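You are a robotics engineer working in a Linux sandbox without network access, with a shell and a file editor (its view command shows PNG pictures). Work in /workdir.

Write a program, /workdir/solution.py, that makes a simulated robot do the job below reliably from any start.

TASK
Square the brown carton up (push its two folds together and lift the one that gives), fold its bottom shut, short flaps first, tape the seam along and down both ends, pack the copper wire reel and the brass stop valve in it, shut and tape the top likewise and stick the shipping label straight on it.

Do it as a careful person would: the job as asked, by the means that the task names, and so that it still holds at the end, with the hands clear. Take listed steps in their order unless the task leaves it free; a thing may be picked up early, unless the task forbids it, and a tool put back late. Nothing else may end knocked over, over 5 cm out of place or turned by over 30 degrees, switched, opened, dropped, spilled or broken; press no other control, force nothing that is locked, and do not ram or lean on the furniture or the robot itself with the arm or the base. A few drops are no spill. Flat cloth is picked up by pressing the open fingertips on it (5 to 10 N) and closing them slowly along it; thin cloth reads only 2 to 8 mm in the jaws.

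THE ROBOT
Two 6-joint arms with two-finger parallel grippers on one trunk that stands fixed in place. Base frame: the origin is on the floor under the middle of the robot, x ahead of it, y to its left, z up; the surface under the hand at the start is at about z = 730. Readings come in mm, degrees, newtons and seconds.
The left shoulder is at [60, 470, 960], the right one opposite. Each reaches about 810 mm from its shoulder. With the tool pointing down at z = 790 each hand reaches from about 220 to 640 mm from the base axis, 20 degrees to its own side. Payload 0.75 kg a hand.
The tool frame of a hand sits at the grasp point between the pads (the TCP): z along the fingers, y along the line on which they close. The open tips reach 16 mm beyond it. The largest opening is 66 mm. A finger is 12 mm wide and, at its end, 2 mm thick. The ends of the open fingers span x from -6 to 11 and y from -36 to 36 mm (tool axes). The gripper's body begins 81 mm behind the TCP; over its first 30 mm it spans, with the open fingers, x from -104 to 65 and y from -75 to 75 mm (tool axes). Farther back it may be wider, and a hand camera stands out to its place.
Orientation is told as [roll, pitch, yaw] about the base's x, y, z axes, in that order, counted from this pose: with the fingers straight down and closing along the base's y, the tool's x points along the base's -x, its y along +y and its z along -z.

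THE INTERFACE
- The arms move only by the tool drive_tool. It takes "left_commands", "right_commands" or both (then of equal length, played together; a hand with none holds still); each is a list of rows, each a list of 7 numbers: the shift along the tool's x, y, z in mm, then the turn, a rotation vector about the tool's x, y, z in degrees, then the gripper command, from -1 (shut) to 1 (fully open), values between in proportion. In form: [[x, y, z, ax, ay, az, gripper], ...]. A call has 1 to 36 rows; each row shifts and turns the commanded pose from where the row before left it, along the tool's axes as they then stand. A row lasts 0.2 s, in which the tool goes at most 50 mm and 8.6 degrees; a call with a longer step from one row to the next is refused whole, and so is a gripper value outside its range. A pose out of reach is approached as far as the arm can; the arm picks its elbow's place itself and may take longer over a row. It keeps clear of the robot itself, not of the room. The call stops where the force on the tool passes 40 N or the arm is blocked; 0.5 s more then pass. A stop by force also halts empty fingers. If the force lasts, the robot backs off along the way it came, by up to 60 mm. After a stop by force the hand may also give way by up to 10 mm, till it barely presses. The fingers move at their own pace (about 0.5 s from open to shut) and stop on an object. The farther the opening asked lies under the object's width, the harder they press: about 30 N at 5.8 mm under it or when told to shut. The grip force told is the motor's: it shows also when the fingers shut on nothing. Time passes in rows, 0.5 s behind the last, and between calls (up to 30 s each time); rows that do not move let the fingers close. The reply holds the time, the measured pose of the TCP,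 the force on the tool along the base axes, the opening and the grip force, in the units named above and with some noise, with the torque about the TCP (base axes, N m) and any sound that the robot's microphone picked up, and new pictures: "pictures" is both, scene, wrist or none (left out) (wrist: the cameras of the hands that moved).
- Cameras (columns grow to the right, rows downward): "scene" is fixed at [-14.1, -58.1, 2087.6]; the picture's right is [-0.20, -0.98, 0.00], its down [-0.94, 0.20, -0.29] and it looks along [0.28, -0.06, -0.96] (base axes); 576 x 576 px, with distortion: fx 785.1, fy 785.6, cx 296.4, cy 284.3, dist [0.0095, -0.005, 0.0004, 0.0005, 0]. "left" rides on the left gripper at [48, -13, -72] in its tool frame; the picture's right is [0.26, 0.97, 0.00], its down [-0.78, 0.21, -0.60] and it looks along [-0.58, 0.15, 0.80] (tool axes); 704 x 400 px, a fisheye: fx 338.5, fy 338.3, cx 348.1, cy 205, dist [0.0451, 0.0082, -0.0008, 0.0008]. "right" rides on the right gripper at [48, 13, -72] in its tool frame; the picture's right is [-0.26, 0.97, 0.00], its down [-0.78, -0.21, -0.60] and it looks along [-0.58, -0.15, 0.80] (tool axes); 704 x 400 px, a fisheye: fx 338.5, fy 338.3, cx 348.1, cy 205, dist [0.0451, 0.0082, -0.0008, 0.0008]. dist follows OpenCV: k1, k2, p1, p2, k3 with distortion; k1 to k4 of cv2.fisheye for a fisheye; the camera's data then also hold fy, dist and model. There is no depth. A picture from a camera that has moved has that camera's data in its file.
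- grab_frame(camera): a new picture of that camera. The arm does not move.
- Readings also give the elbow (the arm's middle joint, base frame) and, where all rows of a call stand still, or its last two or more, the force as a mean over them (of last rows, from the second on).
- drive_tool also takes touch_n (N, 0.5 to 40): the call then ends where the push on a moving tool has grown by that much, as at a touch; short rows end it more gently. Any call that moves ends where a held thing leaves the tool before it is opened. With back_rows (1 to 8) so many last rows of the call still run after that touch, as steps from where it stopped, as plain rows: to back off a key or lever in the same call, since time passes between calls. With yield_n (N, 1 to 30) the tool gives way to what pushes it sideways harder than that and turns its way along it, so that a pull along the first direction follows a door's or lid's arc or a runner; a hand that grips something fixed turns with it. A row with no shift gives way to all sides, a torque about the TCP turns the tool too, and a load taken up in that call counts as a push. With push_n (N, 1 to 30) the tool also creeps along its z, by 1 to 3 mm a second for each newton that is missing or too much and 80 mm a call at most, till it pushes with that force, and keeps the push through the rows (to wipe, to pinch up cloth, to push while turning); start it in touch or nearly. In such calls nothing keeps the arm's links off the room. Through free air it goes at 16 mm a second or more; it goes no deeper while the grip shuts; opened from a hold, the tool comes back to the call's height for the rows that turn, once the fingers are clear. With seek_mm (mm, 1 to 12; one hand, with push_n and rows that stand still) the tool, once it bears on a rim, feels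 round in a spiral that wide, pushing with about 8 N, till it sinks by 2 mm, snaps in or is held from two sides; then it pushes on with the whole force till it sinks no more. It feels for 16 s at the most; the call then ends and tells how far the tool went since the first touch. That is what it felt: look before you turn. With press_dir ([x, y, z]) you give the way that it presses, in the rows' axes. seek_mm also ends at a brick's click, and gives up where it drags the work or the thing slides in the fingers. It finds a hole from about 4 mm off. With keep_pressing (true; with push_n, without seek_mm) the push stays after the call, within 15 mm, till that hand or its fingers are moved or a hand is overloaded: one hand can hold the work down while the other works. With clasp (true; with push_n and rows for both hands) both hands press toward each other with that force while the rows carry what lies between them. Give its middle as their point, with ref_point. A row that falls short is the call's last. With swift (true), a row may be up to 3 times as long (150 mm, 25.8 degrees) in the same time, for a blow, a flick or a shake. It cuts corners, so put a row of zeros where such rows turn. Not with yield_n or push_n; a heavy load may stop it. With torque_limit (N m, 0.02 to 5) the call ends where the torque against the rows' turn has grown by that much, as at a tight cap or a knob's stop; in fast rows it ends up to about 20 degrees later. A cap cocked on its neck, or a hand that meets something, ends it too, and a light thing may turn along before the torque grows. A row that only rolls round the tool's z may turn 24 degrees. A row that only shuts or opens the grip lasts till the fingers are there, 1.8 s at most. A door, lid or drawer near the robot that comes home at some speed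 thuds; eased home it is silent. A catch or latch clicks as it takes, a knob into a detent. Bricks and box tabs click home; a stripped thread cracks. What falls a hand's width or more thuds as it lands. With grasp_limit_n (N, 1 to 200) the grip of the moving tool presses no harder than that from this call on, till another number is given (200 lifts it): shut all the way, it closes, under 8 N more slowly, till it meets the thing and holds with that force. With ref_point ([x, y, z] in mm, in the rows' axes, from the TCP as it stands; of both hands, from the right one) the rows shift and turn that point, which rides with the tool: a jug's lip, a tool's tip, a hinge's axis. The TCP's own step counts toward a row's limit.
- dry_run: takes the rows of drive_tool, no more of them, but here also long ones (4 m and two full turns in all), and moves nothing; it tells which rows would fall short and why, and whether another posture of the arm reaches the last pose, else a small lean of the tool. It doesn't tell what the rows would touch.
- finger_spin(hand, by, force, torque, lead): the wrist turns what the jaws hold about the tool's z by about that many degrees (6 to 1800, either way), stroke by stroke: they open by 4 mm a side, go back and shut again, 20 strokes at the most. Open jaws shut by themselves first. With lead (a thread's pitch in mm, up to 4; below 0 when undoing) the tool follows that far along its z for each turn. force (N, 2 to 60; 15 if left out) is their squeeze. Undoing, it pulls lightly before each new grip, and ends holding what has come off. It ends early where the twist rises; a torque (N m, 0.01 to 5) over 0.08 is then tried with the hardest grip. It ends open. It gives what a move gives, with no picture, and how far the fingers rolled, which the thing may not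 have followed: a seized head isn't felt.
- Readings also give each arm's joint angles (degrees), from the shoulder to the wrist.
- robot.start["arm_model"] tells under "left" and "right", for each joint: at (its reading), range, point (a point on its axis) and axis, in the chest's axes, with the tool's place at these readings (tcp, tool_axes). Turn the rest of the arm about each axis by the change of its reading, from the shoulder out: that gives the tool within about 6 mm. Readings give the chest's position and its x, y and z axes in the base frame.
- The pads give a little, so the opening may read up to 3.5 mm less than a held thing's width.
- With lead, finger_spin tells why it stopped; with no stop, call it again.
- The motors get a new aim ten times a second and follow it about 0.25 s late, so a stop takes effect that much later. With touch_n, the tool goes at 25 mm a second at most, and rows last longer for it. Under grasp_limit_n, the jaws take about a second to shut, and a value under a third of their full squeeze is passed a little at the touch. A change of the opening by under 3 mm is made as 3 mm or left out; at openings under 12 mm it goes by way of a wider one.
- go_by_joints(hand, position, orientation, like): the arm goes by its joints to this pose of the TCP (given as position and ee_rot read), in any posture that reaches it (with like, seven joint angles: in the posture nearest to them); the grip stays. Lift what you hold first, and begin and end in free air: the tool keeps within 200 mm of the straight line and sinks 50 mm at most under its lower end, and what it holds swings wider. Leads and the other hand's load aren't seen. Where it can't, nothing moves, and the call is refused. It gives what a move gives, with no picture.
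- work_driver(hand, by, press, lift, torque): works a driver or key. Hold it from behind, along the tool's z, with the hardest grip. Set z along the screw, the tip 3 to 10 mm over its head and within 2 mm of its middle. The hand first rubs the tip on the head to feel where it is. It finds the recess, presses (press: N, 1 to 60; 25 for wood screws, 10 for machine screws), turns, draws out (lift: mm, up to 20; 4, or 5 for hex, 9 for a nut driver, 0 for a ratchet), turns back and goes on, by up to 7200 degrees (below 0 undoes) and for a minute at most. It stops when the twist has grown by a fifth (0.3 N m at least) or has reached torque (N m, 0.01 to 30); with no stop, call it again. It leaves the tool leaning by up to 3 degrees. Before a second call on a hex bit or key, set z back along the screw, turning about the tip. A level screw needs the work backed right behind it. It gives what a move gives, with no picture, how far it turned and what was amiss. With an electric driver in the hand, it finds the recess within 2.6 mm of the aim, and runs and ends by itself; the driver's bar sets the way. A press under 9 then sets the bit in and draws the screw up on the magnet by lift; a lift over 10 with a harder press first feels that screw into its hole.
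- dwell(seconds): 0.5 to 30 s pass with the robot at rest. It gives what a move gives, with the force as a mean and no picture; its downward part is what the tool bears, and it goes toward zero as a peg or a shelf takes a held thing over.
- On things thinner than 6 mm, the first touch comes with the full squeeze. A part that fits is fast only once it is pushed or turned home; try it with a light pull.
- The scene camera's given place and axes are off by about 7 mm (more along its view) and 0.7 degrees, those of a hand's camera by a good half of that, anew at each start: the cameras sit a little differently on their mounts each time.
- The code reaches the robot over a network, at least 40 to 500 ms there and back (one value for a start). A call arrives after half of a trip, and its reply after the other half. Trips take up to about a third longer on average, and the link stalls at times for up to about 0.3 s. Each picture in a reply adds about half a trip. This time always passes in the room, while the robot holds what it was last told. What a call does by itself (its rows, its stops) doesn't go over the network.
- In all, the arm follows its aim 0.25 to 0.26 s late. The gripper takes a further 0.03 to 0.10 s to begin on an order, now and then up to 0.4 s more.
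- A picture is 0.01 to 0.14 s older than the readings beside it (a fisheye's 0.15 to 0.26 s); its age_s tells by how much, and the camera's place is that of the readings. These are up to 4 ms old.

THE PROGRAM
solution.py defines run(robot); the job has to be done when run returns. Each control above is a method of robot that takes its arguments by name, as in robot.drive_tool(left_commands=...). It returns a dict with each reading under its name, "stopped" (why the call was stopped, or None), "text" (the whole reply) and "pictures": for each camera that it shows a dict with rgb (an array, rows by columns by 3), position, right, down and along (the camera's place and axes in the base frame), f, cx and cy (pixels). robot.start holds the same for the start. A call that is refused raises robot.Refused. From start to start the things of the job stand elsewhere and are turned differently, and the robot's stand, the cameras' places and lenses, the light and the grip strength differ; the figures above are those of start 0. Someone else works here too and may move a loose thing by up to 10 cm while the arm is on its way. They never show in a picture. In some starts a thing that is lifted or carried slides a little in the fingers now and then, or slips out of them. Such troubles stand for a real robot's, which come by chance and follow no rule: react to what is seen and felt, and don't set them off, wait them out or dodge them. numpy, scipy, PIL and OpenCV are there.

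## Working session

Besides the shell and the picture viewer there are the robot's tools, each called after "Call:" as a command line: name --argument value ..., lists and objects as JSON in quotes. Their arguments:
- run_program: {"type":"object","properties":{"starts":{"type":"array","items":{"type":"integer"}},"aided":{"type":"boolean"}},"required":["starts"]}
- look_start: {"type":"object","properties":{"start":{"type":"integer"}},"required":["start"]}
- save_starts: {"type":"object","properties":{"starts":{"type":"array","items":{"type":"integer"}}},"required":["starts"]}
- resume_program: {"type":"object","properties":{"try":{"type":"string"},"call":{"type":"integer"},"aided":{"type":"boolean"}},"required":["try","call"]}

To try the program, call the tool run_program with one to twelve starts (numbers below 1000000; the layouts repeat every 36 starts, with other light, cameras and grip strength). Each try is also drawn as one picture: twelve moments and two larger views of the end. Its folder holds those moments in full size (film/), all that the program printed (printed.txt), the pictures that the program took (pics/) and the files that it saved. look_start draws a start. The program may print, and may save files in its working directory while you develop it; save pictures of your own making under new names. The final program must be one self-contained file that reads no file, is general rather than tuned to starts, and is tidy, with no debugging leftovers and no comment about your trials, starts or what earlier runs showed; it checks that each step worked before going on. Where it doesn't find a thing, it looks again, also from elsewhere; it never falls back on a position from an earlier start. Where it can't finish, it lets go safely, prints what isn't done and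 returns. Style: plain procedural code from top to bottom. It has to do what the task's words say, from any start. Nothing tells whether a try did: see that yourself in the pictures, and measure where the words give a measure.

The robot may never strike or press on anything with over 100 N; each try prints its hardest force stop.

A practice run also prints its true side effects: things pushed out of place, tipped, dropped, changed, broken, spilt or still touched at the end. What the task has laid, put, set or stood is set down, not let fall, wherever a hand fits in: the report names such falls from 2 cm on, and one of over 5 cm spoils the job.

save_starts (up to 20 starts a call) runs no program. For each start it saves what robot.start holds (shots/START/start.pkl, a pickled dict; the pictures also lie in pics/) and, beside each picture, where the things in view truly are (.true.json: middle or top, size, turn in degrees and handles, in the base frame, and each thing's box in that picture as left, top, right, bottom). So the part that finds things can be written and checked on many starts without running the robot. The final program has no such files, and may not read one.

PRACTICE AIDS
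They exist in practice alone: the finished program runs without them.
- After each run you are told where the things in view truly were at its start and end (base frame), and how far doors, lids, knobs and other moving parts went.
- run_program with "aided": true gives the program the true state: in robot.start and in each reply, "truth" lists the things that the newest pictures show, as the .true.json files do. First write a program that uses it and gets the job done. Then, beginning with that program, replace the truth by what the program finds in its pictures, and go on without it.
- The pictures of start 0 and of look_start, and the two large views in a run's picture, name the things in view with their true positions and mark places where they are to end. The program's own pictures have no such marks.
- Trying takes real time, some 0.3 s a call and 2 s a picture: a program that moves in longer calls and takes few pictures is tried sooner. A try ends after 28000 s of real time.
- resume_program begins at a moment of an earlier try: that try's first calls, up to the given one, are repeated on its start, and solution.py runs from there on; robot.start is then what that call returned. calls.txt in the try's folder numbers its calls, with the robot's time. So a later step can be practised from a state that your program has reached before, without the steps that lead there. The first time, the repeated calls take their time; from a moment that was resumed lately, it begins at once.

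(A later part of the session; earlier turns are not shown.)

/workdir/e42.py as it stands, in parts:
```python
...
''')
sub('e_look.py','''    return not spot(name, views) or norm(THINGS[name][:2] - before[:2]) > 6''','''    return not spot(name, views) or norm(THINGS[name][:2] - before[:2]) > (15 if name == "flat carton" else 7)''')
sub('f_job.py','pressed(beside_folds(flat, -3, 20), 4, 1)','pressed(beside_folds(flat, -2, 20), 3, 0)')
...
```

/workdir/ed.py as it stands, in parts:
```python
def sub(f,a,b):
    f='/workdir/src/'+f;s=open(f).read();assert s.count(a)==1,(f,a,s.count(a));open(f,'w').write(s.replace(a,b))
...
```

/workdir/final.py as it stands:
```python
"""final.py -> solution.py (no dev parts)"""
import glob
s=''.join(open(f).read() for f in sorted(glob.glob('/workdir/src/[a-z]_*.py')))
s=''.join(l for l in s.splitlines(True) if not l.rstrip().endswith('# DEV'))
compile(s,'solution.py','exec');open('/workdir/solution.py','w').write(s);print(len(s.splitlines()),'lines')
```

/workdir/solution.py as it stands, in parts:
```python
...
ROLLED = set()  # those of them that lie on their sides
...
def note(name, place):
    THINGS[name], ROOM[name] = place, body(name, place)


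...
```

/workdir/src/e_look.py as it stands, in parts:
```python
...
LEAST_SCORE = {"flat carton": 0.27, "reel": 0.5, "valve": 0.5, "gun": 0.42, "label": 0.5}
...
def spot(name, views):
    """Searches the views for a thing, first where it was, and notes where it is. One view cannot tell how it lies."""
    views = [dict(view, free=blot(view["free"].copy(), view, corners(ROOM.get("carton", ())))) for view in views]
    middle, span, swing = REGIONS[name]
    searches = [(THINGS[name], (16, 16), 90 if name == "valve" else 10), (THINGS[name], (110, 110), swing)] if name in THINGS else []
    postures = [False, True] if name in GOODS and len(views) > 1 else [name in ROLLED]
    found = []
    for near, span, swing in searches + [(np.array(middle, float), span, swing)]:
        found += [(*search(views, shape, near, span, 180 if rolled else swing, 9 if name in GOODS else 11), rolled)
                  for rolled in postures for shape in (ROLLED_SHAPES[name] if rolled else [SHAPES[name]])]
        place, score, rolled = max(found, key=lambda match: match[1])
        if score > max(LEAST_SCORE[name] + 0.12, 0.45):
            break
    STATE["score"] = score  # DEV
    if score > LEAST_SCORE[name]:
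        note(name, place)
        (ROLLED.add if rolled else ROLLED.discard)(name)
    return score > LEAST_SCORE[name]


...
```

```bash
cd /workdir; cat src/f_job.py
```

```text
# ---------------------------------------------------------------- the job

def survey():
    ROOM["unknown"] = [solid((600, 0, TABLE + 60), (900, 3000, 120))]
    views = look_around()
    if not calibrate(views):
        views += look_around(8)
        if not calibrate(views):
            raise Trouble("the pictures do not tell where the hands truly are")
    for hand in HANDS:
        anchor(hand)
    learn_colours(views)
    for name in SHAPES:
        find(name, views)
    gun = THINGS["gun"]
    ROOM["unknown"] = [solid(own(gun, [0, -400, 22]), (900, 600, 44), rot(Z, gun[3]))]


def slide(flat, goal):
    goal, ways = sliding_ways(flat, goal)
    for hand in ways:
        set_jaws(hand, 0, 0)
    if LEFT not in ways:
        travel(left=ASIDE)
    approach(**ways)
    if displacement("flat carton", photograph(*HANDS, "scene")) > SMALL_SHIFT:
        return
    go(**{hand: way[1:3] for hand, way in ways.items()}, step=8, still=1)
    felt = {hand: (actual(hand)[2] - TABLE - 10) * Z for hand in ways}
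    go(**{hand: [moved(pose, felt[hand]) for pose in way[3:-1]] for hand, way in ways.items()}, step=8)
    go(**{hand: way[-1] for hand, way in ways.items()})
    note("flat carton", goal)


def feel_table(flat):
    """Lowers the fingers beside the folds till they bear on the table, and corrects each arm's height by that."""
    def borne(hand):
        return STATE["reply"][hand + "_force"][2]

    go(*beside_folds(flat, 16, 20), step=15)
    go(*beside_folds(flat, 9, 20), step=3, still=1)
    free = {hand: borne(hand) for hand in HANDS}
    for height in range(6, -11, -2):
        poses = {hand: pose for hand, pose in zip(HANDS, beside_folds(flat, height, 20)) if borne(hand) < free[hand] + 9}
        if not poses:
            break
        go(**poses, still=1)
    errors = STATE["errors"].copy()
    misses = [TABLE - actual(hand, [8, 0, 16])[2] for hand in HANDS]
    if np.abs(misses).max() > 8:
        raise Trouble("the fingers did not come down on the table")
    errors[[8, 26, 38]] += [*misses, np.mean(misses)]
    adopt(errors)


def span():
    return norm(actual(LEFT, FOLD_EDGE) - actual(RIGHT, FOLD_EDGE))


def make_room():
    for name in GOODS:
        if THINGS[name][1] < NEAREST_Y:
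            pass_on(name)
    stand, goal = standing_place(work_place(UPSIDE_DOWN)), None
    STATE["stand"] = stand
    for _ in range(7):
        flat = find("flat carton", look_at(own(THINGS["flat carton"], 75 * X)))
        if min(squaring_margins(flat, stand, obstacles("table", "flat carton"))) > 10:
            return
        goal = squaring_place(flat, stand) if goal is None else goal
        if norm((goal - flat) * [1, 1, 0, 3]) < 8:
            return
        slide(flat, goal)
    raise Trouble("the carton would not slide to where there is room")


def push_level(start, end):
    """Moves the right fingers from one pose to another bit by bit, making good what they stray."""
    miss = np.zeros(3)
    for p in np.linspace(start[0], end[0], 8)[[0, 0, *range(8)]]:
        go(right=(p + miss, end[1]), step=3)
        miss += 0.6 * (p + end[1] @ FOLD_EDGE - actual(RIGHT, FOLD_EDGE))


def square_up():
    """The left fingers rest on the table as a stop; the right ones push the carton against them and lift their fold."""
    flat, stand = THINGS["flat carton"], STATE["stand"]
    way = opening_way(flat, stand)
    for hand in HANDS:
        set_jaws(hand, 40, 0)
    approach(*unzip([beside_folds(flat, 70, 20)] + way))
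    if displacement("flat carton", photograph(*HANDS, "scene")) > SMALL_SHIFT:
        raise Trouble("the carton has been moved")
    feel_table(flat)
    met = shifted(flat, ((actual(LEFT, FOLD_EDGE) - flat[:3]) @ heading(flat[3]) + 110) * X)
    way[:4] = opening_way(met, stand)[:4]
    push_level(beside_folds(flat, 1.8, 20)[1], beside_folds(met, 3, -2)[1])
    go(pressed(way[0], 3)[0], (*aimed(RIGHT), way[0][1][2]), still=2, lead=False)
    if span() < 364:
        raise Trouble("a hand has slipped over its fold")
    go(*unzip([pressed(pair, force, 0) for pair, force in zip(way[1:4], (3, 2, 0))]), step=4, still=2, lead=False)
    if abs(span() - 342) > 16:
        raise Trouble("the carton did not open")
    del ROOM["flat carton"]
    go(*unzip(way[4:]), step=10, turn=4, still=2)
    turning, lowering, leaving = standing_way(stand)
    go(*unzip(turning), step=12)
    call("dwell", seconds=8)
    if abs(span() - 160) > 15:
        raise Trouble("the carton has slipped from between the hands")
    go(*unzip(lowering), step=8, still=1)
    go(*unzip(leaving), step=8)
    note_carton(place=stand, waist=UPSIDE_DOWN, shear=10, flaps=np.zeros(4), lying=False, taped=False)
    look_at_carton()


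def fold_end_flaps():
    for side in (1, 0):
        for tries_left in (3, 2, 1, 0):
            if CARTON["flaps"][side] > 79:
                break
            if not tries_left:
                raise Trouble("a short flap does not stay down")
            hinge, inward = side_of(CARTON["place"], CARTON["waist"], side, CARTON["shear"])
            way = choose([short_flap_way(hinge, inward, turn) for turn in (1 - 2 * (side == 0), 1 - 2 * side)],
                         lambda way: margins(RIGHT, way, 66, obstacles("table", "carton")), "to fold a short flap", 10)
            travel(ASIDE, entry(RIGHT, way))
            go(right=way[1:-2], step=6, turn=4, still=1)
            set_jaws(RIGHT, 27)
            call("dwell", seconds=3.5)
            set_jaws(RIGHT, 66)
            go(right=way[-2:], step=12)
            CARTON["flaps"][side] = 87
            look_at_carton(side)


def carry(way):
    coming, lifting, carrying, leaving = way
    set_jaws(LEFT, 0, 0)
    set_jaws(RIGHT, 50, 0)
    approach(*unzip(sum(way, [])))
    go(*unzip(coming[1:]), step=10)
    go(*unzip(lifting), step=4)
    go(*unzip(carrying), step=15, turn=6)
    go(*unzip(leaving), step=5)


def shift_carton():
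    """Brings the carton to where there is room to work on it, unless it is there."""
    waist = CARTON["waist"]
    for _ in range(3):
        if min(work_margins(CARTON["place"], waist)) > 14:
            return
        work = work_place(waist)
        if norm((CARTON["place"] - work) * [1, 1, 0, 3]) < 12:
            return
        carry(shifting_way(CARTON["place"], work, waist))
        note_carton(place=work)
        look_at_carton()
    raise Trouble("the carton does not stay where there is room")


def fold_side_flaps():
    """Both hands shut the long flaps; then the left one reaches over the seam and holds them both."""
    place, waist = CARTON["place"], CARTON["waist"]
    ways = unzip(long_flaps_way(place, waist, CARTON["shear"], CARTON["flaps"][2:]))
    for hand in HANDS:
        set_jaws(hand, 0, 0)
    approach(*ways)
    go(*[way[1:-1] for way in ways], step=6, still=3)
    if max(actual(hand)[2] for hand in HANDS) > TABLE + waist + 66:
        raise Trouble("a long flap does not shut")
    go(left=holding_way(place, waist)["ahead"], step=6)
    go(right=ways[1][-1], step=12)
    note_carton(shear=0, flaps=np.full(4, 90.0))
    if not measure_held_carton(look_at(own(place, (waist + 50) * Z), hands=[RIGHT]) + photograph(LEFT)):
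        raise Trouble("the carton is not shut")


def hover_over(name, hand, way_for):
    """Brings a hand to the second point of its way to a thing, once its camera finds the thing where the way leads."""
    confirmed = False
    for _ in range(5):
        approach(**{hand: way_for(THINGS[name])})
        shift = 0 if confirmed else displacement(name, photograph(hand))
        if shift < SMALL_SHIFT:
            way = way_for(THINGS[name])
            approach(**{hand: way})
            go(**{hand: way[1]}, step=12, still=1)
            shift = displacement(name, photograph(hand))
            if shift < 7:
                return way
            go(**{hand: way[0]})
        before = THINGS[name]
        if shift > SMALL_SHIFT and not spot(name, look_at(before[:3], hands=[hand])):
            break
        confirmed = norm(THINGS[name][:2] - before[:2]) < 7
    raise Trouble(f"the {name} is not where it was")


def take_gun():
    def way_for(gun):
        way = best_lifting_way(gun, GUN_GRIP)
        return [moved(way[0], 90 * Z), moved(way[0], 35 * Z)] + way

    set_jaws(RIGHT, 66, 0)
    way = hover_over("gun", RIGHT, way_for)
    set_jaws(RIGHT, 43, 0)
    go(right=[moved(way[2], 25 * Z), way[2]], step=6, still=1)
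    set_jaws(RIGHT, 0, 4)
    if not 12 < opening(RIGHT) < 28:
        set_jaws(RIGHT, 43)
        raise Trouble("the gun's handle is not in the jaws")
    del ROOM["gun"]
    STATE.setdefault("gun's place", THINGS["gun"])
    STATE.update(grip=GUN_GRIP, seat=gun_seat())
    ARM[RIGHT].update(held="gun", load=(2, 8 * Z), carried=carried_gun(GUN_GRIP))
    go(right=way[3:-2], step=12, turn=4)
    ARM[RIGHT].update(load=GUN_LOAD)
    go(right=way[-2:], step=15, turn=4)


def put_gun_back():
    way = best_lifting_way(STATE["gun's place"], STATE["grip"])[::-1]
    approach(right=way)
    go(right=[way[1], moved(way[2], 2 * Z)], step=12, turn=4)
    ARM[RIGHT].update(load=(2, 8 * Z))
    go(right=way[3:], step=12, turn=4)
    ARM[RIGHT].update(EMPTY)
    note("gun", STATE["gun's place"])
    set_jaws(RIGHT, 43, 4)
    go(right=moved(way[-1], 90 * Z))


def press_on_wall(stage):
    """Rolls the hand farther and farther, till the roller presses hard enough; gives the strip's way with that roll."""
    def twist():
        return STATE["reply"]["right_ft_torque"] @ aimed(RIGHT)[1][:, 2]

    free, width, lever = twist(), opening(RIGHT), -(aimed(RIGHT)[1] @ ARM[RIGHT]["point"])[2] / 1000
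    for pry in range(0, 28, 3):
        strip = strip_way(CARTON["place"], CARTON["waist"], pry)
        go(right=strip[stage], step=4, turn=3, still=2)
        if abs(twist() - free) > 4.8 * lever:
            break
        if opening(RIGHT) < width + (pry - 12) / 5:
            raise Trouble("the carton gives way to the roller")
    return strip


def lay_strip():
    strip, holding = strip_way(CARTON["place"], CARTON["waist"]), holding_way(CARTON["place"], CARTON["waist"])
    ARM[RIGHT]["point"] = HELD_ROLLER
    approach(right=whole(strip))
    seat = gun_seat()
    if (seat & STATE["seat"]).sum() < 0.66 * (seat | STATE["seat"]).sum():
        STATE["grip"] = moved(GUN_GRIP, 18 * Z)
        raise Trouble("the gun has slid in the jaws")
    go(left=(*aimed(LEFT), -13 * Z))
    go(right=strip["coming"][1:], step=10, still=2)
    strip = press_on_wall("starting")
    go(right=strip["rising"], step=4, turn=3)
    go(left=(*aimed(LEFT), -6 * Z))
    STATE["sounds"] = ""
    go(right=strip["first"], step=4, turn=3)
    if "rip" not in STATE["sounds"]:
        raise Trouble("the tape does not pay out")
    CARTON["taped"] = True
    go(left=holding["yielding"], step=15)
    go(right=strip["second"], step=6, turn=3)
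    go(left=holding["behind"], step=12)
    go(right=strip["rounding"], step=3.5, turn=3, still=2)
    strip = press_on_wall("bearing")
    go(right=strip["falling"], step=3.5, turn=3)
    STATE["sounds"] = ""
    for waypoint in strip["cutting"]:
        if "snap" not in STATE["sounds"]:
            go(right=waypoint, step=4, turn=3, still=1)
    go(right=strip["leaving"], step=8)
    go(left=holding["leaving"], step=20)


def tape_seam():
    """A strip that leaves a gap, or ends short, gets a second one over it."""
    if CARTON["taped"] and tape_shown(29):
        return
    for tail in (43, 29):
        shift_carton()
        fold_side_flaps()
        take_gun()
        lay_strip()
        put_gun_back()
        if tape_shown(tail):
            return
    raise Trouble("the tape is not all along the seam and down both ends")


def turn_over():
    goal = packing_place(CARTON["place"])
    if not CARTON["lying"]:
        carry(tipping_way(CARTON["place"], goal))
        note_carton(place=shifted(goal, -6 * X), lying=True)
        look_at_carton()
    carry(righting_way(CARTON["place"], goal))
    note_carton(place=goal, waist=UPRIGHT, shear=0, flaps=np.zeros(4), lying=False, taped=False)
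    look_at_carton()


def spread_flaps():
    ways = unzip(spread_way(CARTON["place"]))
    for hand in HANDS:
        set_jaws(hand, 0, 0)
    approach(*ways)
    go(*[way[1:-3] for way in ways], step=6, still=10)
    go(*[way[-3:] for way in ways], step=10)
    CARTON["flaps"][2:] = -30
    look_at_carton(2, 3)
    if CARTON["flaps"][2:].max() > -15:
        raise Trouble("a long flap does not stay open")


def grip(name, hand, way):
    """Shuts the jaws on the reel or the valve at the end of a way."""
    go(**{hand: way[-1]}, step=8, still=1)
    set_jaws(hand, 0, 4)
    if abs(opening(hand) - hold(name)[0]) > 10:
        set_jaws(hand, 66)
        raise Trouble(f"the {name} is not in the jaws")
    STATE["way back"] = way
    ARM[hand].update(held=name, carried=[shell(-36, 36, -36, 36, 10, 48)], load=GOODS_LOAD)


def pick(name, hand):
    """Lifts the reel or the valve; gives the hand's lean."""
    grasp = []

    def way_for(place):
        grasp[:] = best_grasp(hand, name, place, LEANS[hand])[0] or ()
        if not grasp:
            raise Trouble(f"the {hand} hand cannot get at the {name}")
        return grasp_way(name, place, *grasp)

    set_jaws(hand, 66, 0)
    travel(**{OTHER[hand]: ASIDE})
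    way = hover_over(name, hand, way_for)
    shift = lifting_shift(name, hand, way)
    grip(name, hand, way)
    del ROOM[name]
    go(**{hand: [moved(pose, shift) for pose in way[1::-1]]}, step=12)
    return grasp[1]


def set_down(hand, way):
    approach(**{hand: way})
    go(**{hand: way[1:-1]}, step=15)
    go(**{hand: way[-1]}, step=4, still=2)
    ARM[hand].update(EMPTY)
    set_jaws(hand, min(opening(hand) + 16, 66), 4)
    go(**{hand: way[-2::-1]}, step=15)


def pass_on(name):
    """The left hand brings a thing to where the right one can take it, if there is such a place."""
    grasp = best_grasp(LEFT, name, THINGS[name], LEANS[LEFT])[0]
    if grasp is None or relay_place(name, grasp[1]) is None:
        return
    lean = pick(name, LEFT)
    foot = relay_place(name, lean)
    if foot is None:
        raise Trouble(f"there is no room to set the {name} down")
    set_down(LEFT, grasp_way(name, foot, *best_grasp(LEFT, name, foot, [lean])[0]))
    note(name, foot)


def fetch(name):
    """Brings a thing from the table into the right hand; gives the hand's lean."""
    if name not in ROOM:
        find(name, look_around())
    if best_grasp(RIGHT, name, THINGS[name], LEANS[RIGHT])[1] < 10:
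        pass_on(name)
    return pick(name, RIGHT)


def take_up(name, foot, others):
    """Lifts a thing that has fallen into the carton, so that it can be set down properly; gives the hand's lean."""
    FALLEN[name] -= 1
    way, lean = retrieving_way(name, foot, others)
    approach(right=way)
    go(right=way[1:-1], step=12)
    grip(name, RIGHT, way)
    go(right=way[-2::-1], step=12)
    return lean


def pack():
    inside = look_inside()
    for name in sorted(GOODS, key=lambda name: (name not in inside, norm(THINGS[name][:3] - SHOULDER[RIGHT][0]))):
        if name in inside and not FALLEN.get(name):
            continue
        lean = take_up(name, inside.pop(name), inside) if name in inside else fetch(name)
        FALLEN[name] = 0
        set_down(RIGHT, packing_way(name, inside, lean))
        inside = look_inside()
        if name not in inside:
            raise Trouble(f"the {name} is not in the carton")
    look_at_carton()


def peel_label():
    if ARM[LEFT]["held"]:
        approach(left=peeling_way(THINGS["label"])[-1:])
    else:
        shift_carton()
        set_jaws(LEFT, 66, 0)
        travel(right=ASIDE)
        way = hover_over("label", LEFT, peeling_way)
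        set_jaws(LEFT, 26, 0)
        go(left=way[2:5], step=4, still=1)
        set_jaws(LEFT, 0, 4)
        ARM[LEFT]["held"] = "label"
        go(left=way[5:], step=6)
    pinched = np.r_[actual(LEFT), THINGS["label"][3] + 90]
    for hands in [], [RIGHT]:
        found, score = search(look_at(own(pinched, 40 * X), hands=hands), HANGING_LABEL, pinched, (8, 8), 10)
        if score > 0.42:
            STATE["label's hold"] = (found - pinched)[:3] @ heading(pinched[3] + 90), found[3] - pinched[3]
            ARM[LEFT]["carried"] = [shell(-36, 40, -40, 0, 16, 114)]
            return
    ARM[LEFT].update(EMPTY)
    raise Trouble("the label is not in the jaws")


def stick_label():
    laying, dabbing = label_way(CARTON["place"], *STATE["label's hold"]), dabbing_way(CARTON["place"])
    held = ARM[LEFT]["held"]
    if held:
        approach(left=laying)
        go(left=laying[1:-3], step=4)
        ARM[LEFT].update(EMPTY)
    set_jaws(RIGHT, 0, 0)
    approach(right=dabbing)
    go(right=dabbing[1:12], step=8)
    if held:
        set_jaws(LEFT, 10, 0)
        go(left=laying[-3], still=2)
        go(left=laying[-2:], step=5)
    go(right=dabbing[12:], step=8)
    views = look_at_carton()
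    middle = shifted(CARTON["place"], [0, LABEL_Y, UPRIGHT + 52.5 - 75]) - [0, 0, 0, 90]
    place, score = search(views, (SHAPES["label"][0][:2], []), middle, (24, 24), 16)
    STATE["label"] = place - middle, score  # DEV
    if score < 0.5 or abs(place[3] - middle[3]) > 5:
        raise Trouble("the label does not lie flat and straight on the top")


def erect():
    make_room()
    square_up()


# ---------------------------------------------------------------- when something goes wrong

def draw_back(hand):
    """Takes a hand away from what it may be touching."""
    p, axes = aimed(hand)
    away = [30 * Z] * 2 if ARM[hand]["held"] else [25 * unit(Z - axes[:, 2]), 40 * Z]
    with suppress(Trouble):
        go(**{hand: [(p, axes), (p + away[0], axes), (p + sum(away), axes)]}, step=8)


def let_go():
    """Puts back what the hands hold, but for the label, and takes them out of the way."""
    for hand in HANDS:
        name = ARM[hand]["held"]
        if name in ("gun", *GOODS) and opening(hand) < 8:
            note(name, THINGS[name] if name == "gun" else np.r_[actual(hand)[:2], THINGS[name][2:]])
            ARM[hand].update(EMPTY)
            FALLEN[name] = 2
        draw_back(hand)
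    for hand in HANDS:
        name = ARM[hand]["held"]
        if name == "gun":
            put_gun_back()
        elif name in GOODS:
            set_down(hand, STATE["way back"])
            note(name, THINGS[name])
        if name != "label":
            set_jaws(hand, 66, 0)
    travel(ASIDE, ASIDE)


def take_stock(swing):
    """Looks for everything anew."""
    if "carton" in ROOM:
        look_at_carton(*[side for side in range(4) if not CARTON["taped"] and (side > 1 or CARTON["flaps"][side] < 79)])
    if ARM[LEFT]["held"]:
        return
    views = look_around(swing)
    for name in set(SHAPES) & set(ROOM):
        if not spot(name, views) and name in GOODS:
            del ROOM[name]


def accomplish(step):
    """Tells whether a step has worked, in one of a few attempts."""
    for attempt, swing in enumerate((0, 0, -8, 8, 0, -4)):
        try:
            if attempt:
                let_go()
            if attempt and step is not survey:
                take_stock(swing)
            step()
            return True
        except (Trouble, STATE["robot"].Refused) as trouble:
            print(f"Trouble: {trouble}.")
    with suppress(Trouble, STATE["robot"].Refused):
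        let_go()
    return False


STEPS = [("find the things", survey), ("square the carton up", erect),
         ("fold the bottom's short flaps", fold_end_flaps), ("shut and tape the bottom", tape_seam), ("turn the carton over", turn_over),
         ("open the top wide", spread_flaps), ("pack the reel and the valve", pack), ("fold the top's short flaps", fold_end_flaps),
         ("shut and tape the top", tape_seam), ("take the label", peel_label), ("stick the label on", stick_label)]


def run(robot):
    wake(robot)
    for done, (_, step) in enumerate(STEPS):
        if not accomplish(step):
            print("Not done: " + "; ".join(words for words, _ in STEPS[done:]) + ".")
            return
    with suppress(Trouble):
        travel(ASIDE, ASIDE)
    print("The carton is packed, taped and labelled.")
```

```bash
cd /workdir; export OMP_NUM_THREADS=1 OPENBLAS_NUM_THREADS=1; PYTHONPATH=. python3 - <<'E'
from ed import *
sub('e_look.py','''    if score > LEAST_SCORE[name]:
        note(name, place)
        (ROLLED.add if rolled else ROLLED.discard)(name)
    return score > LEAST_SCORE[name]
''','''    if score < (0.34 if postures == [True] else LEAST_SCORE[name]):
        return False
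    note(name, place)
    (ROLLED.add if rolled else ROLLED.discard)(name)
    return True
''')
E
python3 final.py; wc -l solution.py; python3 -c "import solution"; grep -n "DEV\|open(\|pickle\|truth" solution.py | head; cp solution.py sol_110.py; cp -r src src_110; awk 'length>140' solution.py | wc -l
```

```text
2137 lines
2137 solution.py
1
```

Call:
run_program --starts '[111,118,127,129,131,135,137,139,140,141,142,143]'

```text
start 111: the program ran to its end; ended at 1163 s after 380 calls; force stops 0; side effects: none; picture: runs/110_start111/film.png
truly, at the start (base frame, mm): brown carton middle [389.0, -170.0, 732.0], turned -86.0 degrees; copper wire reel middle [346.0, 140.0, 749.0], turned 105.0 degrees; brown carton inside top [344.0, -173.0, 808.0], turned -86.0 degrees; brass stop valve middle [480.0, 74.0, 750.0], turned -79.0 degrees; shipping label middle [561.0, 100.0, 805.0], turned -86.0 degrees; brown carton left wall middle [386.0, -135.0, 738.0], turned to 2.0 degrees (shut 90.0, open 0.0); brown carton front bottom flap middle [300.0, -176.0, 732.0], turned to 0.0 degrees (shut 90.0, open 0.0); brown carton left bottom flap middle [302.0, -141.0, 738.0], turned to 0.0 degrees (shut 90.0, open 0.0); brown carton back wall middle [399.0, -320.0, 741.0], turned to 178.0 degrees (shut 90.0, open 0.0); brown carton back bottom flap middle [310.0, -326.0, 741.0], turned to 0.0 degrees (shut 90.0, open 0.0); brown carton left top flap middle [471.0, -130.0, 738.0], turned to 0.0 degrees (shut 90.0, open 0.0); brown carton front top flap middle [477.0, -164.0, 732.0], turned to 0.0 degrees (shut 90.0, open 0.0); brown carton back top flap middle [487.0, -314.0, 741.0], turned to 0.0 degrees (shut 90.0, open 0.0); terminal block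 middle [357.0, 283.0, 748.0], turned -90.0 degrees; label feeder middle [587.0, 102.0, 767.0], turned -86.0 degrees; terminal cover middle [481.0, 286.0, 751.0], turned -90.0 degrees
truly, at the end (base frame, mm): brown carton middle [388.0, -69.0, 782.0], turned 5.0 degrees; shipping label middle [395.0, -121.0, 835.0], turned -86.0 degrees; red tape gun middle [443.0, -545.0, 759.0], turned -9.0 degrees; ball bearing middle [419.0, 435.0, 745.0], turned -90.0 degrees; ball bearing middle [357.0, 435.0, 745.0], turned -90.0 degrees; thumb nut middle [419.0, 380.0, 747.0], turned 90.0 degrees; shaft sleeve middle [481.0, 435.0, 745.0], turned -90.0 degrees; thumb nut middle [357.0, 380.0, 747.0], turned 90.0 degrees; thumb nut middle [481.0, 380.0, 747.0], turned 90.0 degrees; shaft cap middle [419.0, 325.0, 746.0], turned -90.0 degrees; dust collar middle [543.0, 435.0, 744.0], turned -90.0 degrees; motor parts board middle [450.0, 352.0, 735.0], turned -90.0 degrees; thumb nut middle [543.0, 380.0, 747.0], turned 90.0 degrees; capacitor middle [543.0, 325.0, 766.0], turned -90.0 degrees; brown carton back top flap middle [399.0, -184.0, 833.0], turned to 90.3 degrees (shut 90.0, open 0.0); terminal cover middle [481.0, 286.0, 751.0], turned -90.0 degrees
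truly, parts that move: brown carton left wall turns from 90 (shut) to 0 (open) degrees: 2 at the start, 2 to 135 on the way, 89.8 at the end; brown carton front bottom flap turns from 90 (shut) to 0 (open) degrees: 0 at the start, -1.5 to 90.9 on the way, 90 at the end; brown carton left bottom flap turns from 90 (shut) to 0 (open) degrees: 0 at the start, 0 to 149.4 on the way, 89.7 at the end; brown carton back wall turns from 90 (shut) to 0 (open) degrees: 178 at the start, 45 to 178 on the way, 90.2 at the end; brown carton back bottom flap turns from 90 (shut) to 0 (open) degrees: 0 at the start, 0 to 91 on the way, 90 at the end; brown carton left top flap turns from 90 (shut) to 0 (open) degrees: 0 at the start, 0 to 146.9 on the way, 91.8 at the end; brown carton front top flap turns from 90 (shut) to 0 (open) degrees: 0 at the start, -51.7 to 91.1 on the way, 90.4 at the end; brown carton back top flap turns from 90 (shut) to 0 (open) degrees: 0 at the start, -56 to 91.4 on the way, 90.3 at the end
The carton is packed, taped and labelled.

start 118: the program ran to its end; ended at 1148 s after 411 calls; force stops 1, the hardest at 40 N; side effects: none; picture: runs/110_start118/film.png
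truly, at the start (base frame, mm): brown carton middle [357.0, -122.0, 732.0], turned -93.0 degrees; copper wire reel middle [317.0, 79.0, 749.0], turned -108.0 degrees; brown carton inside top [312.0, -119.0, 808.0], turned -93.0 degrees; brass stop valve middle [340.0, 173.0, 750.0], turned 158.0 degrees; shipping label middle [506.0, 201.0, 805.0], turned -108.0 degrees; brown carton left wall middle [359.0, -87.0, 738.0], turned to 2.0 degrees (shut 90.0, open 0.0); brown carton left top flap middle [444.0, -91.0, 738.0], turned to 0.0 degrees (shut 90.0, open 0.0); brown carton front top flap middle [446.0, -127.0, 732.0], turned to 0.0 degrees (shut 90.0, open 0.0); brown carton left bottom flap middle [274.0, -82.0, 738.0], turned to 0.0 degrees (shut 90.0, open 0.0); brown carton front bottom flap middle [268.0, -117.0, 732.0], turned to 0.0 degrees (shut 90.0, open 0.0); brown carton back wall middle [349.0, -272.0, 741.0], turned to 178.0 degrees (shut 90.0, open 0.0); brown carton back top flap middle [438.0, -276.0, 741.0], turned to 0.0 degrees (shut 90.0, open 0.0); brown carton back bottom flap middle [260.0, -267.0, 741.0], turned to 0.0 degrees (shut 90.0, open 0.0); label feeder middle [531.0, 193.0, 767.0], turned -108.0 degrees; terminal block middle [357.0, 333.0, 748.0], turned -90.0 degrees; terminal cover middle [481.0, 336.0, 751.0], turned -90.0 degrees
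truly, at the end (base frame, mm): brown carton middle [388.0, -68.0, 782.0], turned 8.0 degrees; shipping label middle [398.0, -117.0, 835.0], turned -81.0 degrees; thumb nut middle [419.0, 430.0, 747.0], turned 90.0 degrees; ball bearing middle [419.0, 485.0, 745.0], turned -90.0 degrees; thumb nut middle [357.0, 430.0, 747.0], turned 90.0 degrees; ball bearing middle [357.0, 485.0, 745.0], turned -90.0 degrees; thumb nut middle [481.0, 430.0, 747.0], turned 90.0 degrees; shaft sleeve middle [481.0, 485.0, 745.0], turned -90.0 degrees; red tape gun middle [501.0, -452.0, 759.0], turned 2.0 degrees; shaft cap middle [419.0, 375.0, 746.0], turned -90.0 degrees; motor parts board middle [450.0, 402.0, 735.0], turned -90.0 degrees; capacitor middle [543.0, 375.0, 766.0], turned -90.0 degrees; terminal block middle [357.0, 333.0, 748.0], turned -90.0 degrees; terminal cover middle [481.0, 336.0, 751.0], turned -90.0 degrees; thumb nut middle [543.0, 430.0, 747.0], turned 90.0 degrees; dust collar middle [543.0, 485.0, 744.0], turned -90.0 degrees
truly, parts that move: brown carton left wall turns from 90 (shut) to 0 (open) degrees: 2 at the start, 2 to 135 on the way, 91.8 at the end; brown carton left top flap turns from 90 (shut) to 0 (open) degrees: 0 at the start, 0 to 148.2 on the way, 90.3 at the end; brown carton front top flap turns from 90 (shut) to 0 (open) degrees: 0 at the start, -48.9 to 90.4 on the way, 90.3 at the end; brown carton left bottom flap turns from 90 (shut) to 0 (open) degrees: 0 at the start, 0 to 150.1 on the way, 89.7 at the end; brown carton front bottom flap turns from 90 (shut) to 0 (open) degrees: 0 at the start, -1.5 to 90.4 on the way, 90 at the end; brown carton back wall turns from 90 (shut) to 0 (open) degrees: 178 at the start, 45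 to 178 on the way, 88.2 at the end; brown carton back top flap turns from 90 (shut) to 0 (open) degrees: 0 at the start, -55.4 to 90.6 on the way, 90.1 at the end; brown carton back bottom flap turns from 90 (shut) to 0 (open) degrees: 0 at the start, 0 to 90.6 on the way, 90 at the end
Trouble: a move was cut short (stopped in row 13 (right hand): the force on the tool passed its limit at 40 N (the readings are from after the stop); the commanded pose is now the measured one).
The carton is packed, taped and labelled.

start 127: the program ran to its end; ended at 1367 s after 442 calls; force stops 0; side effects: none; picture: runs/110_start127/film.png
truly, at the start (base frame, mm): copper wire reel middle [348.0, 133.0, 749.0], turned 59.0 degrees; brown carton inside top [455.0, -66.0, 808.0], turned -126.0 degrees; brass stop valve middle [324.0, 61.0, 750.0], turned 177.0 degrees; shipping label middle [550.0, 118.0, 805.0], turned -82.0 degrees; terminal block middle [357.0, 333.0, 748.0], turned -90.0 degrees; brown carton back bottom flap middle [331.0, -162.0, 741.0], turned to 0.0 degrees (shut 90.0, open 0.0); terminal cover middle [481.0, 336.0, 751.0], turned -90.0 degrees; brown carton back wall middle [404.0, -214.0, 741.0], turned to 178.0 degrees (shut 90.0, open 0.0); shaft cap middle [419.0, 375.0, 746.0], turned -90.0 degrees; label feeder middle [576.0, 122.0, 767.0], turned -82.0 degrees; brown carton front bottom flap middle [419.0, -40.0, 732.0], turned to 0.0 degrees (shut 90.0, open 0.0); speed knob middle [543.0, 320.0, 748.0], turned -90.0 degrees; brown carton left bottom flap middle [443.0, -14.0, 738.0], turned to 0.0 degrees (shut 90.0, open 0.0); capacitor middle [543.0, 375.0, 766.0], turned -90.0 degrees; thumb nut middle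 [357.0, 430.0, 747.0], turned 90.0 degrees; motor parts board middle [450.0, 402.0, 735.0], turned -90.0 degrees
truly, at the end (base frame, mm): brown carton middle [394.0, -71.0, 782.0], turned 8.0 degrees; shipping label middle [403.0, -119.0, 835.0], turned -82.0 degrees; thumb nut middle [419.0, 430.0, 747.0], turned 90.0 degrees; ball bearing middle [419.0, 485.0, 745.0], turned -90.0 degrees; thumb nut middle [357.0, 430.0, 747.0], turned 90.0 degrees; ball bearing middle [357.0, 485.0, 745.0], turned -90.0 degrees; thumb nut middle [481.0, 430.0, 747.0], turned 90.0 degrees; shaft sleeve middle [481.0, 485.0, 745.0], turned -90.0 degrees; shaft cap middle [419.0, 375.0, 746.0], turned -90.0 degrees; red tape gun middle [514.0, -465.0, 759.0], turned 14.0 degrees; motor parts board middle [450.0, 402.0, 735.0], turned -90.0 degrees; capacitor middle [543.0, 375.0, 766.0], turned -90.0 degrees; thumb nut middle [543.0, 430.0, 747.0], turned 90.0 degrees; terminal cover middle [481.0, 336.0, 751.0], turned -90.0 degrees; dust collar middle [543.0, 485.0, 744.0], turned -90.0 degrees; terminal block middle [357.0, 333.0, 748.0], turned -90.0 degrees
truly, parts that move: brown carton back bottom flap turns from 90 (shut) to 0 (open) degrees: 0 at the start, 0 to 90.9 on the way, 90 at the end; brown carton back wall turns from 90 (shut) to 0 (open) degrees: 178 at the start, 45 to 178 on the way, 89.7 at the end; brown carton front bottom flap turns from 90 (shut) to 0 (open) degrees: 0 at the start, -1.5 to 90.7 on the way, 90 at the end; brown carton left bottom flap turns from 90 (shut) to 0 (open) degrees: 0 at the start, 0 to 149.3 on the way, 89.7 at the end; brown carton back top flap turns from 90 (shut) to 0 (open) degrees: 0 at the start, -54.5 to 90.9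 on the way, 90.2 at the end; brown carton left wall turns from 90 (shut) to 0 (open) degrees: 2 at the start, 2 to 135 on the way, 90.3 at the end; brown carton front top flap turns from 90 (shut) to 0 (open) degrees: 0 at the start, -51.8 to 90.5 on the way, 90.4 at the end; brown carton left top flap turns from 90 (shut) to 0 (open) degrees: 0 at the start, 0 to 144.6 on the way, 90.5 at the end
The carton is packed, taped and labelled.

start 129: the program ran to its end; ended at 1272 s after 418 calls; force stops 0; side effects: none; picture: runs/110_start129/film.png
truly, at the start (base frame, mm): copper wire reel middle [377.0, 134.0, 749.0], turned -106.0 degrees; brown carton inside top [448.0, -128.0, 808.0], turned -99.0 degrees; brass stop valve middle [312.0, -27.0, 750.0], turned -116.0 degrees; shipping label middle [481.0, 70.0, 805.0], turned -77.0 degrees; brown carton back bottom flap middle [381.0, -270.0, 741.0], turned to 0.0 degrees (shut 90.0, open 0.0); brown carton front bottom flap middle [404.0, -121.0, 732.0], turned to 0.0 degrees (shut 90.0, open 0.0); brown carton left bottom flap middle [413.0, -87.0, 738.0], turned to 0.0 degrees (shut 90.0, open 0.0); brown carton back wall middle [469.0, -283.0, 741.0], turned to 178.0 degrees (shut 90.0, open 0.0); brown carton left wall middle [497.0, -100.0, 738.0], turned to 2.0 degrees (shut 90.0, open 0.0); label feeder middle [506.0, 76.0, 767.0], turned -77.0 degrees; terminal block middle [357.0, 233.0, 748.0], turned -90.0 degrees; brown carton back top flap middle [556.0, -297.0, 741.0], turned to 0.0 degrees (shut 90.0, open 0.0); brown carton front top flap middle [580.0, -149.0, 732.0], turned to 0.0 degrees (shut 90.0, open 0.0); brown carton left top flap middle [581.0, -113.0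, 738.0], turned to 0.0 degrees (shut 90.0, open 0.0); terminal cover middle [481.0, 236.0, 751.0], turned -90.0 degrees; shaft cap middle [419.0, 275.0, 746.0], turned -90.0 degrees
truly, at the end (base frame, mm): brown carton middle [388.0, -76.0, 782.0], turned 7.0 degrees; shipping label middle [397.0, -126.0, 835.0], turned -83.0 degrees; red tape gun middle [441.0, -530.0, 759.0], turned -13.0 degrees; ball bearing middle [419.0, 385.0, 745.0], turned -90.0 degrees; ball bearing middle [357.0, 385.0, 745.0], turned -90.0 degrees; motor foot middle [460.0, 545.0, 786.0], turned -90.0 degrees; shaft sleeve middle [481.0, 385.0, 745.0], turned -90.0 degrees; thumb nut middle [419.0, 330.0, 747.0], turned 90.0 degrees; thumb nut middle [357.0, 330.0, 747.0], turned 90.0 degrees; thumb nut middle [481.0, 330.0, 747.0], turned 90.0 degrees; dust collar middle [543.0, 385.0, 744.0], turned -90.0 degrees; brown carton back top flap middle [402.0, -191.0, 833.0], turned to 90.3 degrees (shut 90.0, open 0.0); thumb nut middle [543.0, 330.0, 747.0], turned 90.0 degrees; shaft cap middle [419.0, 275.0, 746.0], turned -90.0 degrees; motor parts board middle [450.0, 302.0, 735.0], turned -90.0 degrees; brown carton back wall middle [406.0, -229.0, 782.0], turned to 89.7 degrees (shut 90.0, open 0.0)
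truly, parts that move: brown carton back bottom flap turns from 90 (shut) to 0 (open) degrees: 0 at the start, 0 to 91 on the way, 90 at the end; brown carton front bottom flap turns from 90 (shut) to 0 (open) degrees: 0 at the start, -1.5 to 90.7 on the way, 90 at the end; brown carton left bottom flap turns from 90 (shut) to 0 (open) degrees: 0 at the start, 0 to 147.9 on the way, 89.7 at the end; brown carton back wall turns from 90 (shut) to 0 (open) degrees: 178 at the start, 45 to 178 on the way, 89.7 at the end; brown carton left wall turns from 90 (shut) to 0 (open) degrees: 2 at the start, 2 to 135 on the way, 90.3 at the end; brown carton back top flap turns from 90 (shut) to 0 (open) degrees: 0 at the start, -55.1 to 91.3 on the way, 90.3 at the end; brown carton front top flap turns from 90 (shut) to 0 (open) degrees: 0 at the start, -51.4 to 90.9 on the way, 90.4 at the end; brown carton left top flap turns from 90 (shut) to 0 (open) degrees: 0 at the start, 0 to 145.6 on the way, 91.8 at the end
The carton is packed, taped and labelled.

start 131: the program ran to its end; ended at 1283 s after 461 calls; force stops 0; side effects: none; picture: runs/110_start131/film.png
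truly, at the start (base frame, mm): brown carton middle [340.0, -155.0, 732.0], turned -75.0 degrees; copper wire reel middle [310.0, 20.0, 749.0], turned -138.0 degrees; brown carton inside top [296.0, -166.0, 808.0], turned -75.0 degrees; brass stop valve middle [511.0, 145.0, 750.0], turned 7.0 degrees; shipping label middle [474.0, 40.0, 805.0], turned -96.0 degrees; brown carton left wall middle [331.0, -121.0, 738.0], turned to 2.0 degrees (shut 90.0, open 0.0); brown carton back wall middle [378.0, -300.0, 741.0], turned to 178.0 degrees (shut 90.0, open 0.0); brown carton front top flap middle [426.0, -132.0, 732.0], turned to 0.0 degrees (shut 90.0, open 0.0); brown carton left top flap middle [413.0, -99.0, 738.0], turned to 0.0 degrees (shut 90.0, open 0.0); brown carton front bottom flap middle [254.0, -178.0, 732.0], turned to 0.0 degrees (shut 90.0, open 0.0); brown carton left bottom flap middle [249.0, -143.0, 738.0], turned to 0.0 degrees (shut 90.0, open 0.0); brown carton back top flap middle [464.0, -277.0, 741.0], turned to 0.0 degrees (shut 90.0, open 0.0); brown carton back bottom flap middle [292.0, -322.0, 741.0], turned to 0.0 degrees (shut 90.0, open 0.0); label feeder middle [500.0, 37.0, 767.0], turned -96.0 degrees; terminal block middle [357.0, 233.0, 748.0], turned -90.0 degrees; terminal cover middle [481.0, 236.0, 751.0], turned -90.0 degrees
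truly, at the end (base frame, mm): brown carton middle [391.0, -76.0, 782.0], turned 7.0 degrees; shipping label middle [400.0, -126.0, 835.0], turned -80.0 degrees; red tape gun middle [430.0, -502.0, 759.0], turned 2.0 degrees; thumb nut middle [419.0, 330.0, 747.0], turned 90.0 degrees; thumb nut middle [481.0, 330.0, 747.0], turned 90.0 degrees; brown carton back top flap middle [403.0, -191.0, 833.0], turned to 90.0 degrees (shut 90.0, open 0.0); thumb nut middle [543.0, 330.0, 747.0], turned 90.0 degrees; shaft cap middle [419.0, 275.0, 746.0], turned -90.0 degrees; motor parts board middle [450.0, 302.0, 735.0], turned -90.0 degrees; brown carton back wall middle [408.0, -229.0, 782.0], turned to 89.4 degrees (shut 90.0, open 0.0); capacitor middle [543.0, 275.0, 766.0], turned -90.0 degrees; terminal cover middle [481.0, 236.0, 751.0], turned -90.0 degrees; brown carton left top flap middle [326.0, -161.0, 829.0], turned to 90.0 degrees (shut 90.0, open 0.0); terminal block middle [357.0, 233.0, 748.0], turned -90.0 degrees; brown carton right top flap middle [473.0, -143.0, 829.0], turned to 90.0 degrees (shut 90.0, open 0.0); motor leaflet middle [749.0, 530.0, 863.0], turned -90.0 degrees
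truly, parts that move: brown carton left wall turns from 90 (shut) to 0 (open) degrees: 2 at the start, 2 to 135 on the way, 90.6 at the end; brown carton back wall turns from 90 (shut) to 0 (open) degrees: 178 at the start, 45 to 178 on the way, 89.4 at the end; brown carton front top flap turns from 90 (shut) to 0 (open) degrees: 0 at the start, -49.8 to 90.6 on the way, 90.3 at the end; brown carton left top flap turns from 90 (shut) to 0 (open) degrees: 0 at the start, 0 to 148.2 on the way, 90 at the end; brown carton front bottom flap turns from 90 (shut) to 0 (open) degrees: 0 at the start, -1.5 to 90.5 on the way, 90 at the end; brown carton left bottom flap turns from 90 (shut) to 0 (open) degrees: 0 at the start, 0 to 148.9 on the way, 89.7 at the end; brown carton back top flap turns from 90 (shut) to 0 (open) degrees: 0 at the start, -55.4 to 91.1 on the way, 90 at the end; brown carton back bottom flap turns from 90 (shut) to 0 (open) degrees: 0 at the start, 0 to 90.8 on the way, 90 at the end
The carton is packed, taped and labelled.

start 135: the program ran to its end; ended at 1071 s after 397 calls; force stops 0; side effects: none; picture: runs/110_start135/film.png
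truly, at the start (base frame, mm): brown carton middle [456.0, -102.0, 732.0], turned -83.0 degrees; copper wire reel middle [326.0, 229.0, 749.0], turned -17.0 degrees; brown carton inside top [412.0, -108.0, 808.0], turned -83.0 degrees; brass stop valve middle [350.0, 100.0, 750.0], turned -114.0 degrees; shipping label middle [481.0, 140.0, 805.0], turned -58.0 degrees; brown carton front bottom flap middle [368.0, -113.0, 732.0], turned to 0.0 degrees (shut 90.0, open 0.0); brown carton back bottom flap middle [386.0, -262.0, 741.0], turned to 0.0 degrees (shut 90.0, open 0.0); brown carton left bottom flap middle [367.0, -78.0, 738.0], turned to 0.0 degrees (shut 90.0, open 0.0); brown carton back wall middle [474.0, -251.0, 741.0], turned to 178.0 degrees (shut 90.0, open 0.0); brown carton left wall middle [452.0, -67.0, 738.0], turned to 2.0 degrees (shut 90.0, open 0.0); label feeder middle [503.0, 154.0, 767.0], turned -58.0 degrees; terminal block middle [357.0, 333.0, 748.0], turned -90.0 degrees; brown carton front top flap middle [544.0, -92.0, 732.0], turned to 0.0 degrees (shut 90.0, open 0.0); brown carton back top flap middle [562.0, -240.0, 741.0], turned to 0.0 degrees (shut 90.0, open 0.0); brown carton left top flap middle [536.0, -57.0, 738.0], turned to 0.0 degrees (shut 90.0, open 0.0); terminal cover middle [481.0, 336.0, 751.0], turned -90.0 degrees
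truly, at the end (base frame, mm): brown carton middle [397.0, -76.0, 782.0], turned 7.0 degrees; shipping label middle [405.0, -122.0, 835.0], turned -82.0 degrees; thumb nut middle [419.0, 430.0, 747.0], turned 90.0 degrees; red tape gun middle [448.0, -432.0, 759.0], turned 19.0 degrees; ball bearing middle [419.0, 485.0, 745.0], turned -90.0 degrees; thumb nut middle [357.0, 430.0, 747.0], turned 90.0 degrees; ball bearing middle [357.0, 485.0, 745.0], turned -90.0 degrees; thumb nut middle [481.0, 430.0, 747.0], turned 90.0 degrees; shaft sleeve middle [481.0, 485.0, 745.0], turned -90.0 degrees; shaft cap middle [419.0, 375.0, 746.0], turned -90.0 degrees; capacitor middle [543.0, 375.0, 766.0], turned -90.0 degrees; motor parts board middle [450.0, 402.0, 735.0], turned -90.0 degrees; thumb nut middle [543.0, 430.0, 747.0], turned 90.0 degrees; terminal cover middle [481.0, 336.0, 751.0], turned -90.0 degrees; dust collar middle [543.0, 485.0, 744.0], turned -90.0 degrees; terminal block middle [357.0, 333.0, 748.0], turned -90.0 degrees
truly, parts that move: brown carton front bottom flap turns from 90 (shut) to 0 (open) degrees: 0 at the start, -1.5 to 90.7 on the way, 90 at the end; brown carton back bottom flap turns from 90 (shut) to 0 (open) degrees: 0 at the start, 0 to 90.9 on the way, 90 at the end; brown carton left bottom flap turns from 90 (shut) to 0 (open) degrees: 0 at the start, 0 to 148.2 on the way, 89.7 at the end; brown carton back wall turns from 90 (shut) to 0 (open) degrees: 178 at the start, 45 to 178 on the way, 89.9 at the end; brown carton left wall turns from 90 (shut) to 0 (open) degrees: 2 at the start, 2 to 135 on the way, 90.1 at the end; brown carton front top flap turns from 90 (shut) to 0 (open) degrees: 0 at the start, -49.2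 to 91.1 on the way, 90.3 at the end; brown carton back top flap turns from 90 (shut) to 0 (open) degrees: 0 at the start, -51.8 to 91.2 on the way, 90.1 at the end; brown carton left top flap turns from 90 (shut) to 0 (open) degrees: 0 at the start, 0 to 144.5 on the way, 90 at the end
The carton is packed, taped and labelled.

start 137: the program ran to its end; ended at 1446 s after 499 calls; force stops 0; side effects: none; picture: runs/110_start137/film.png
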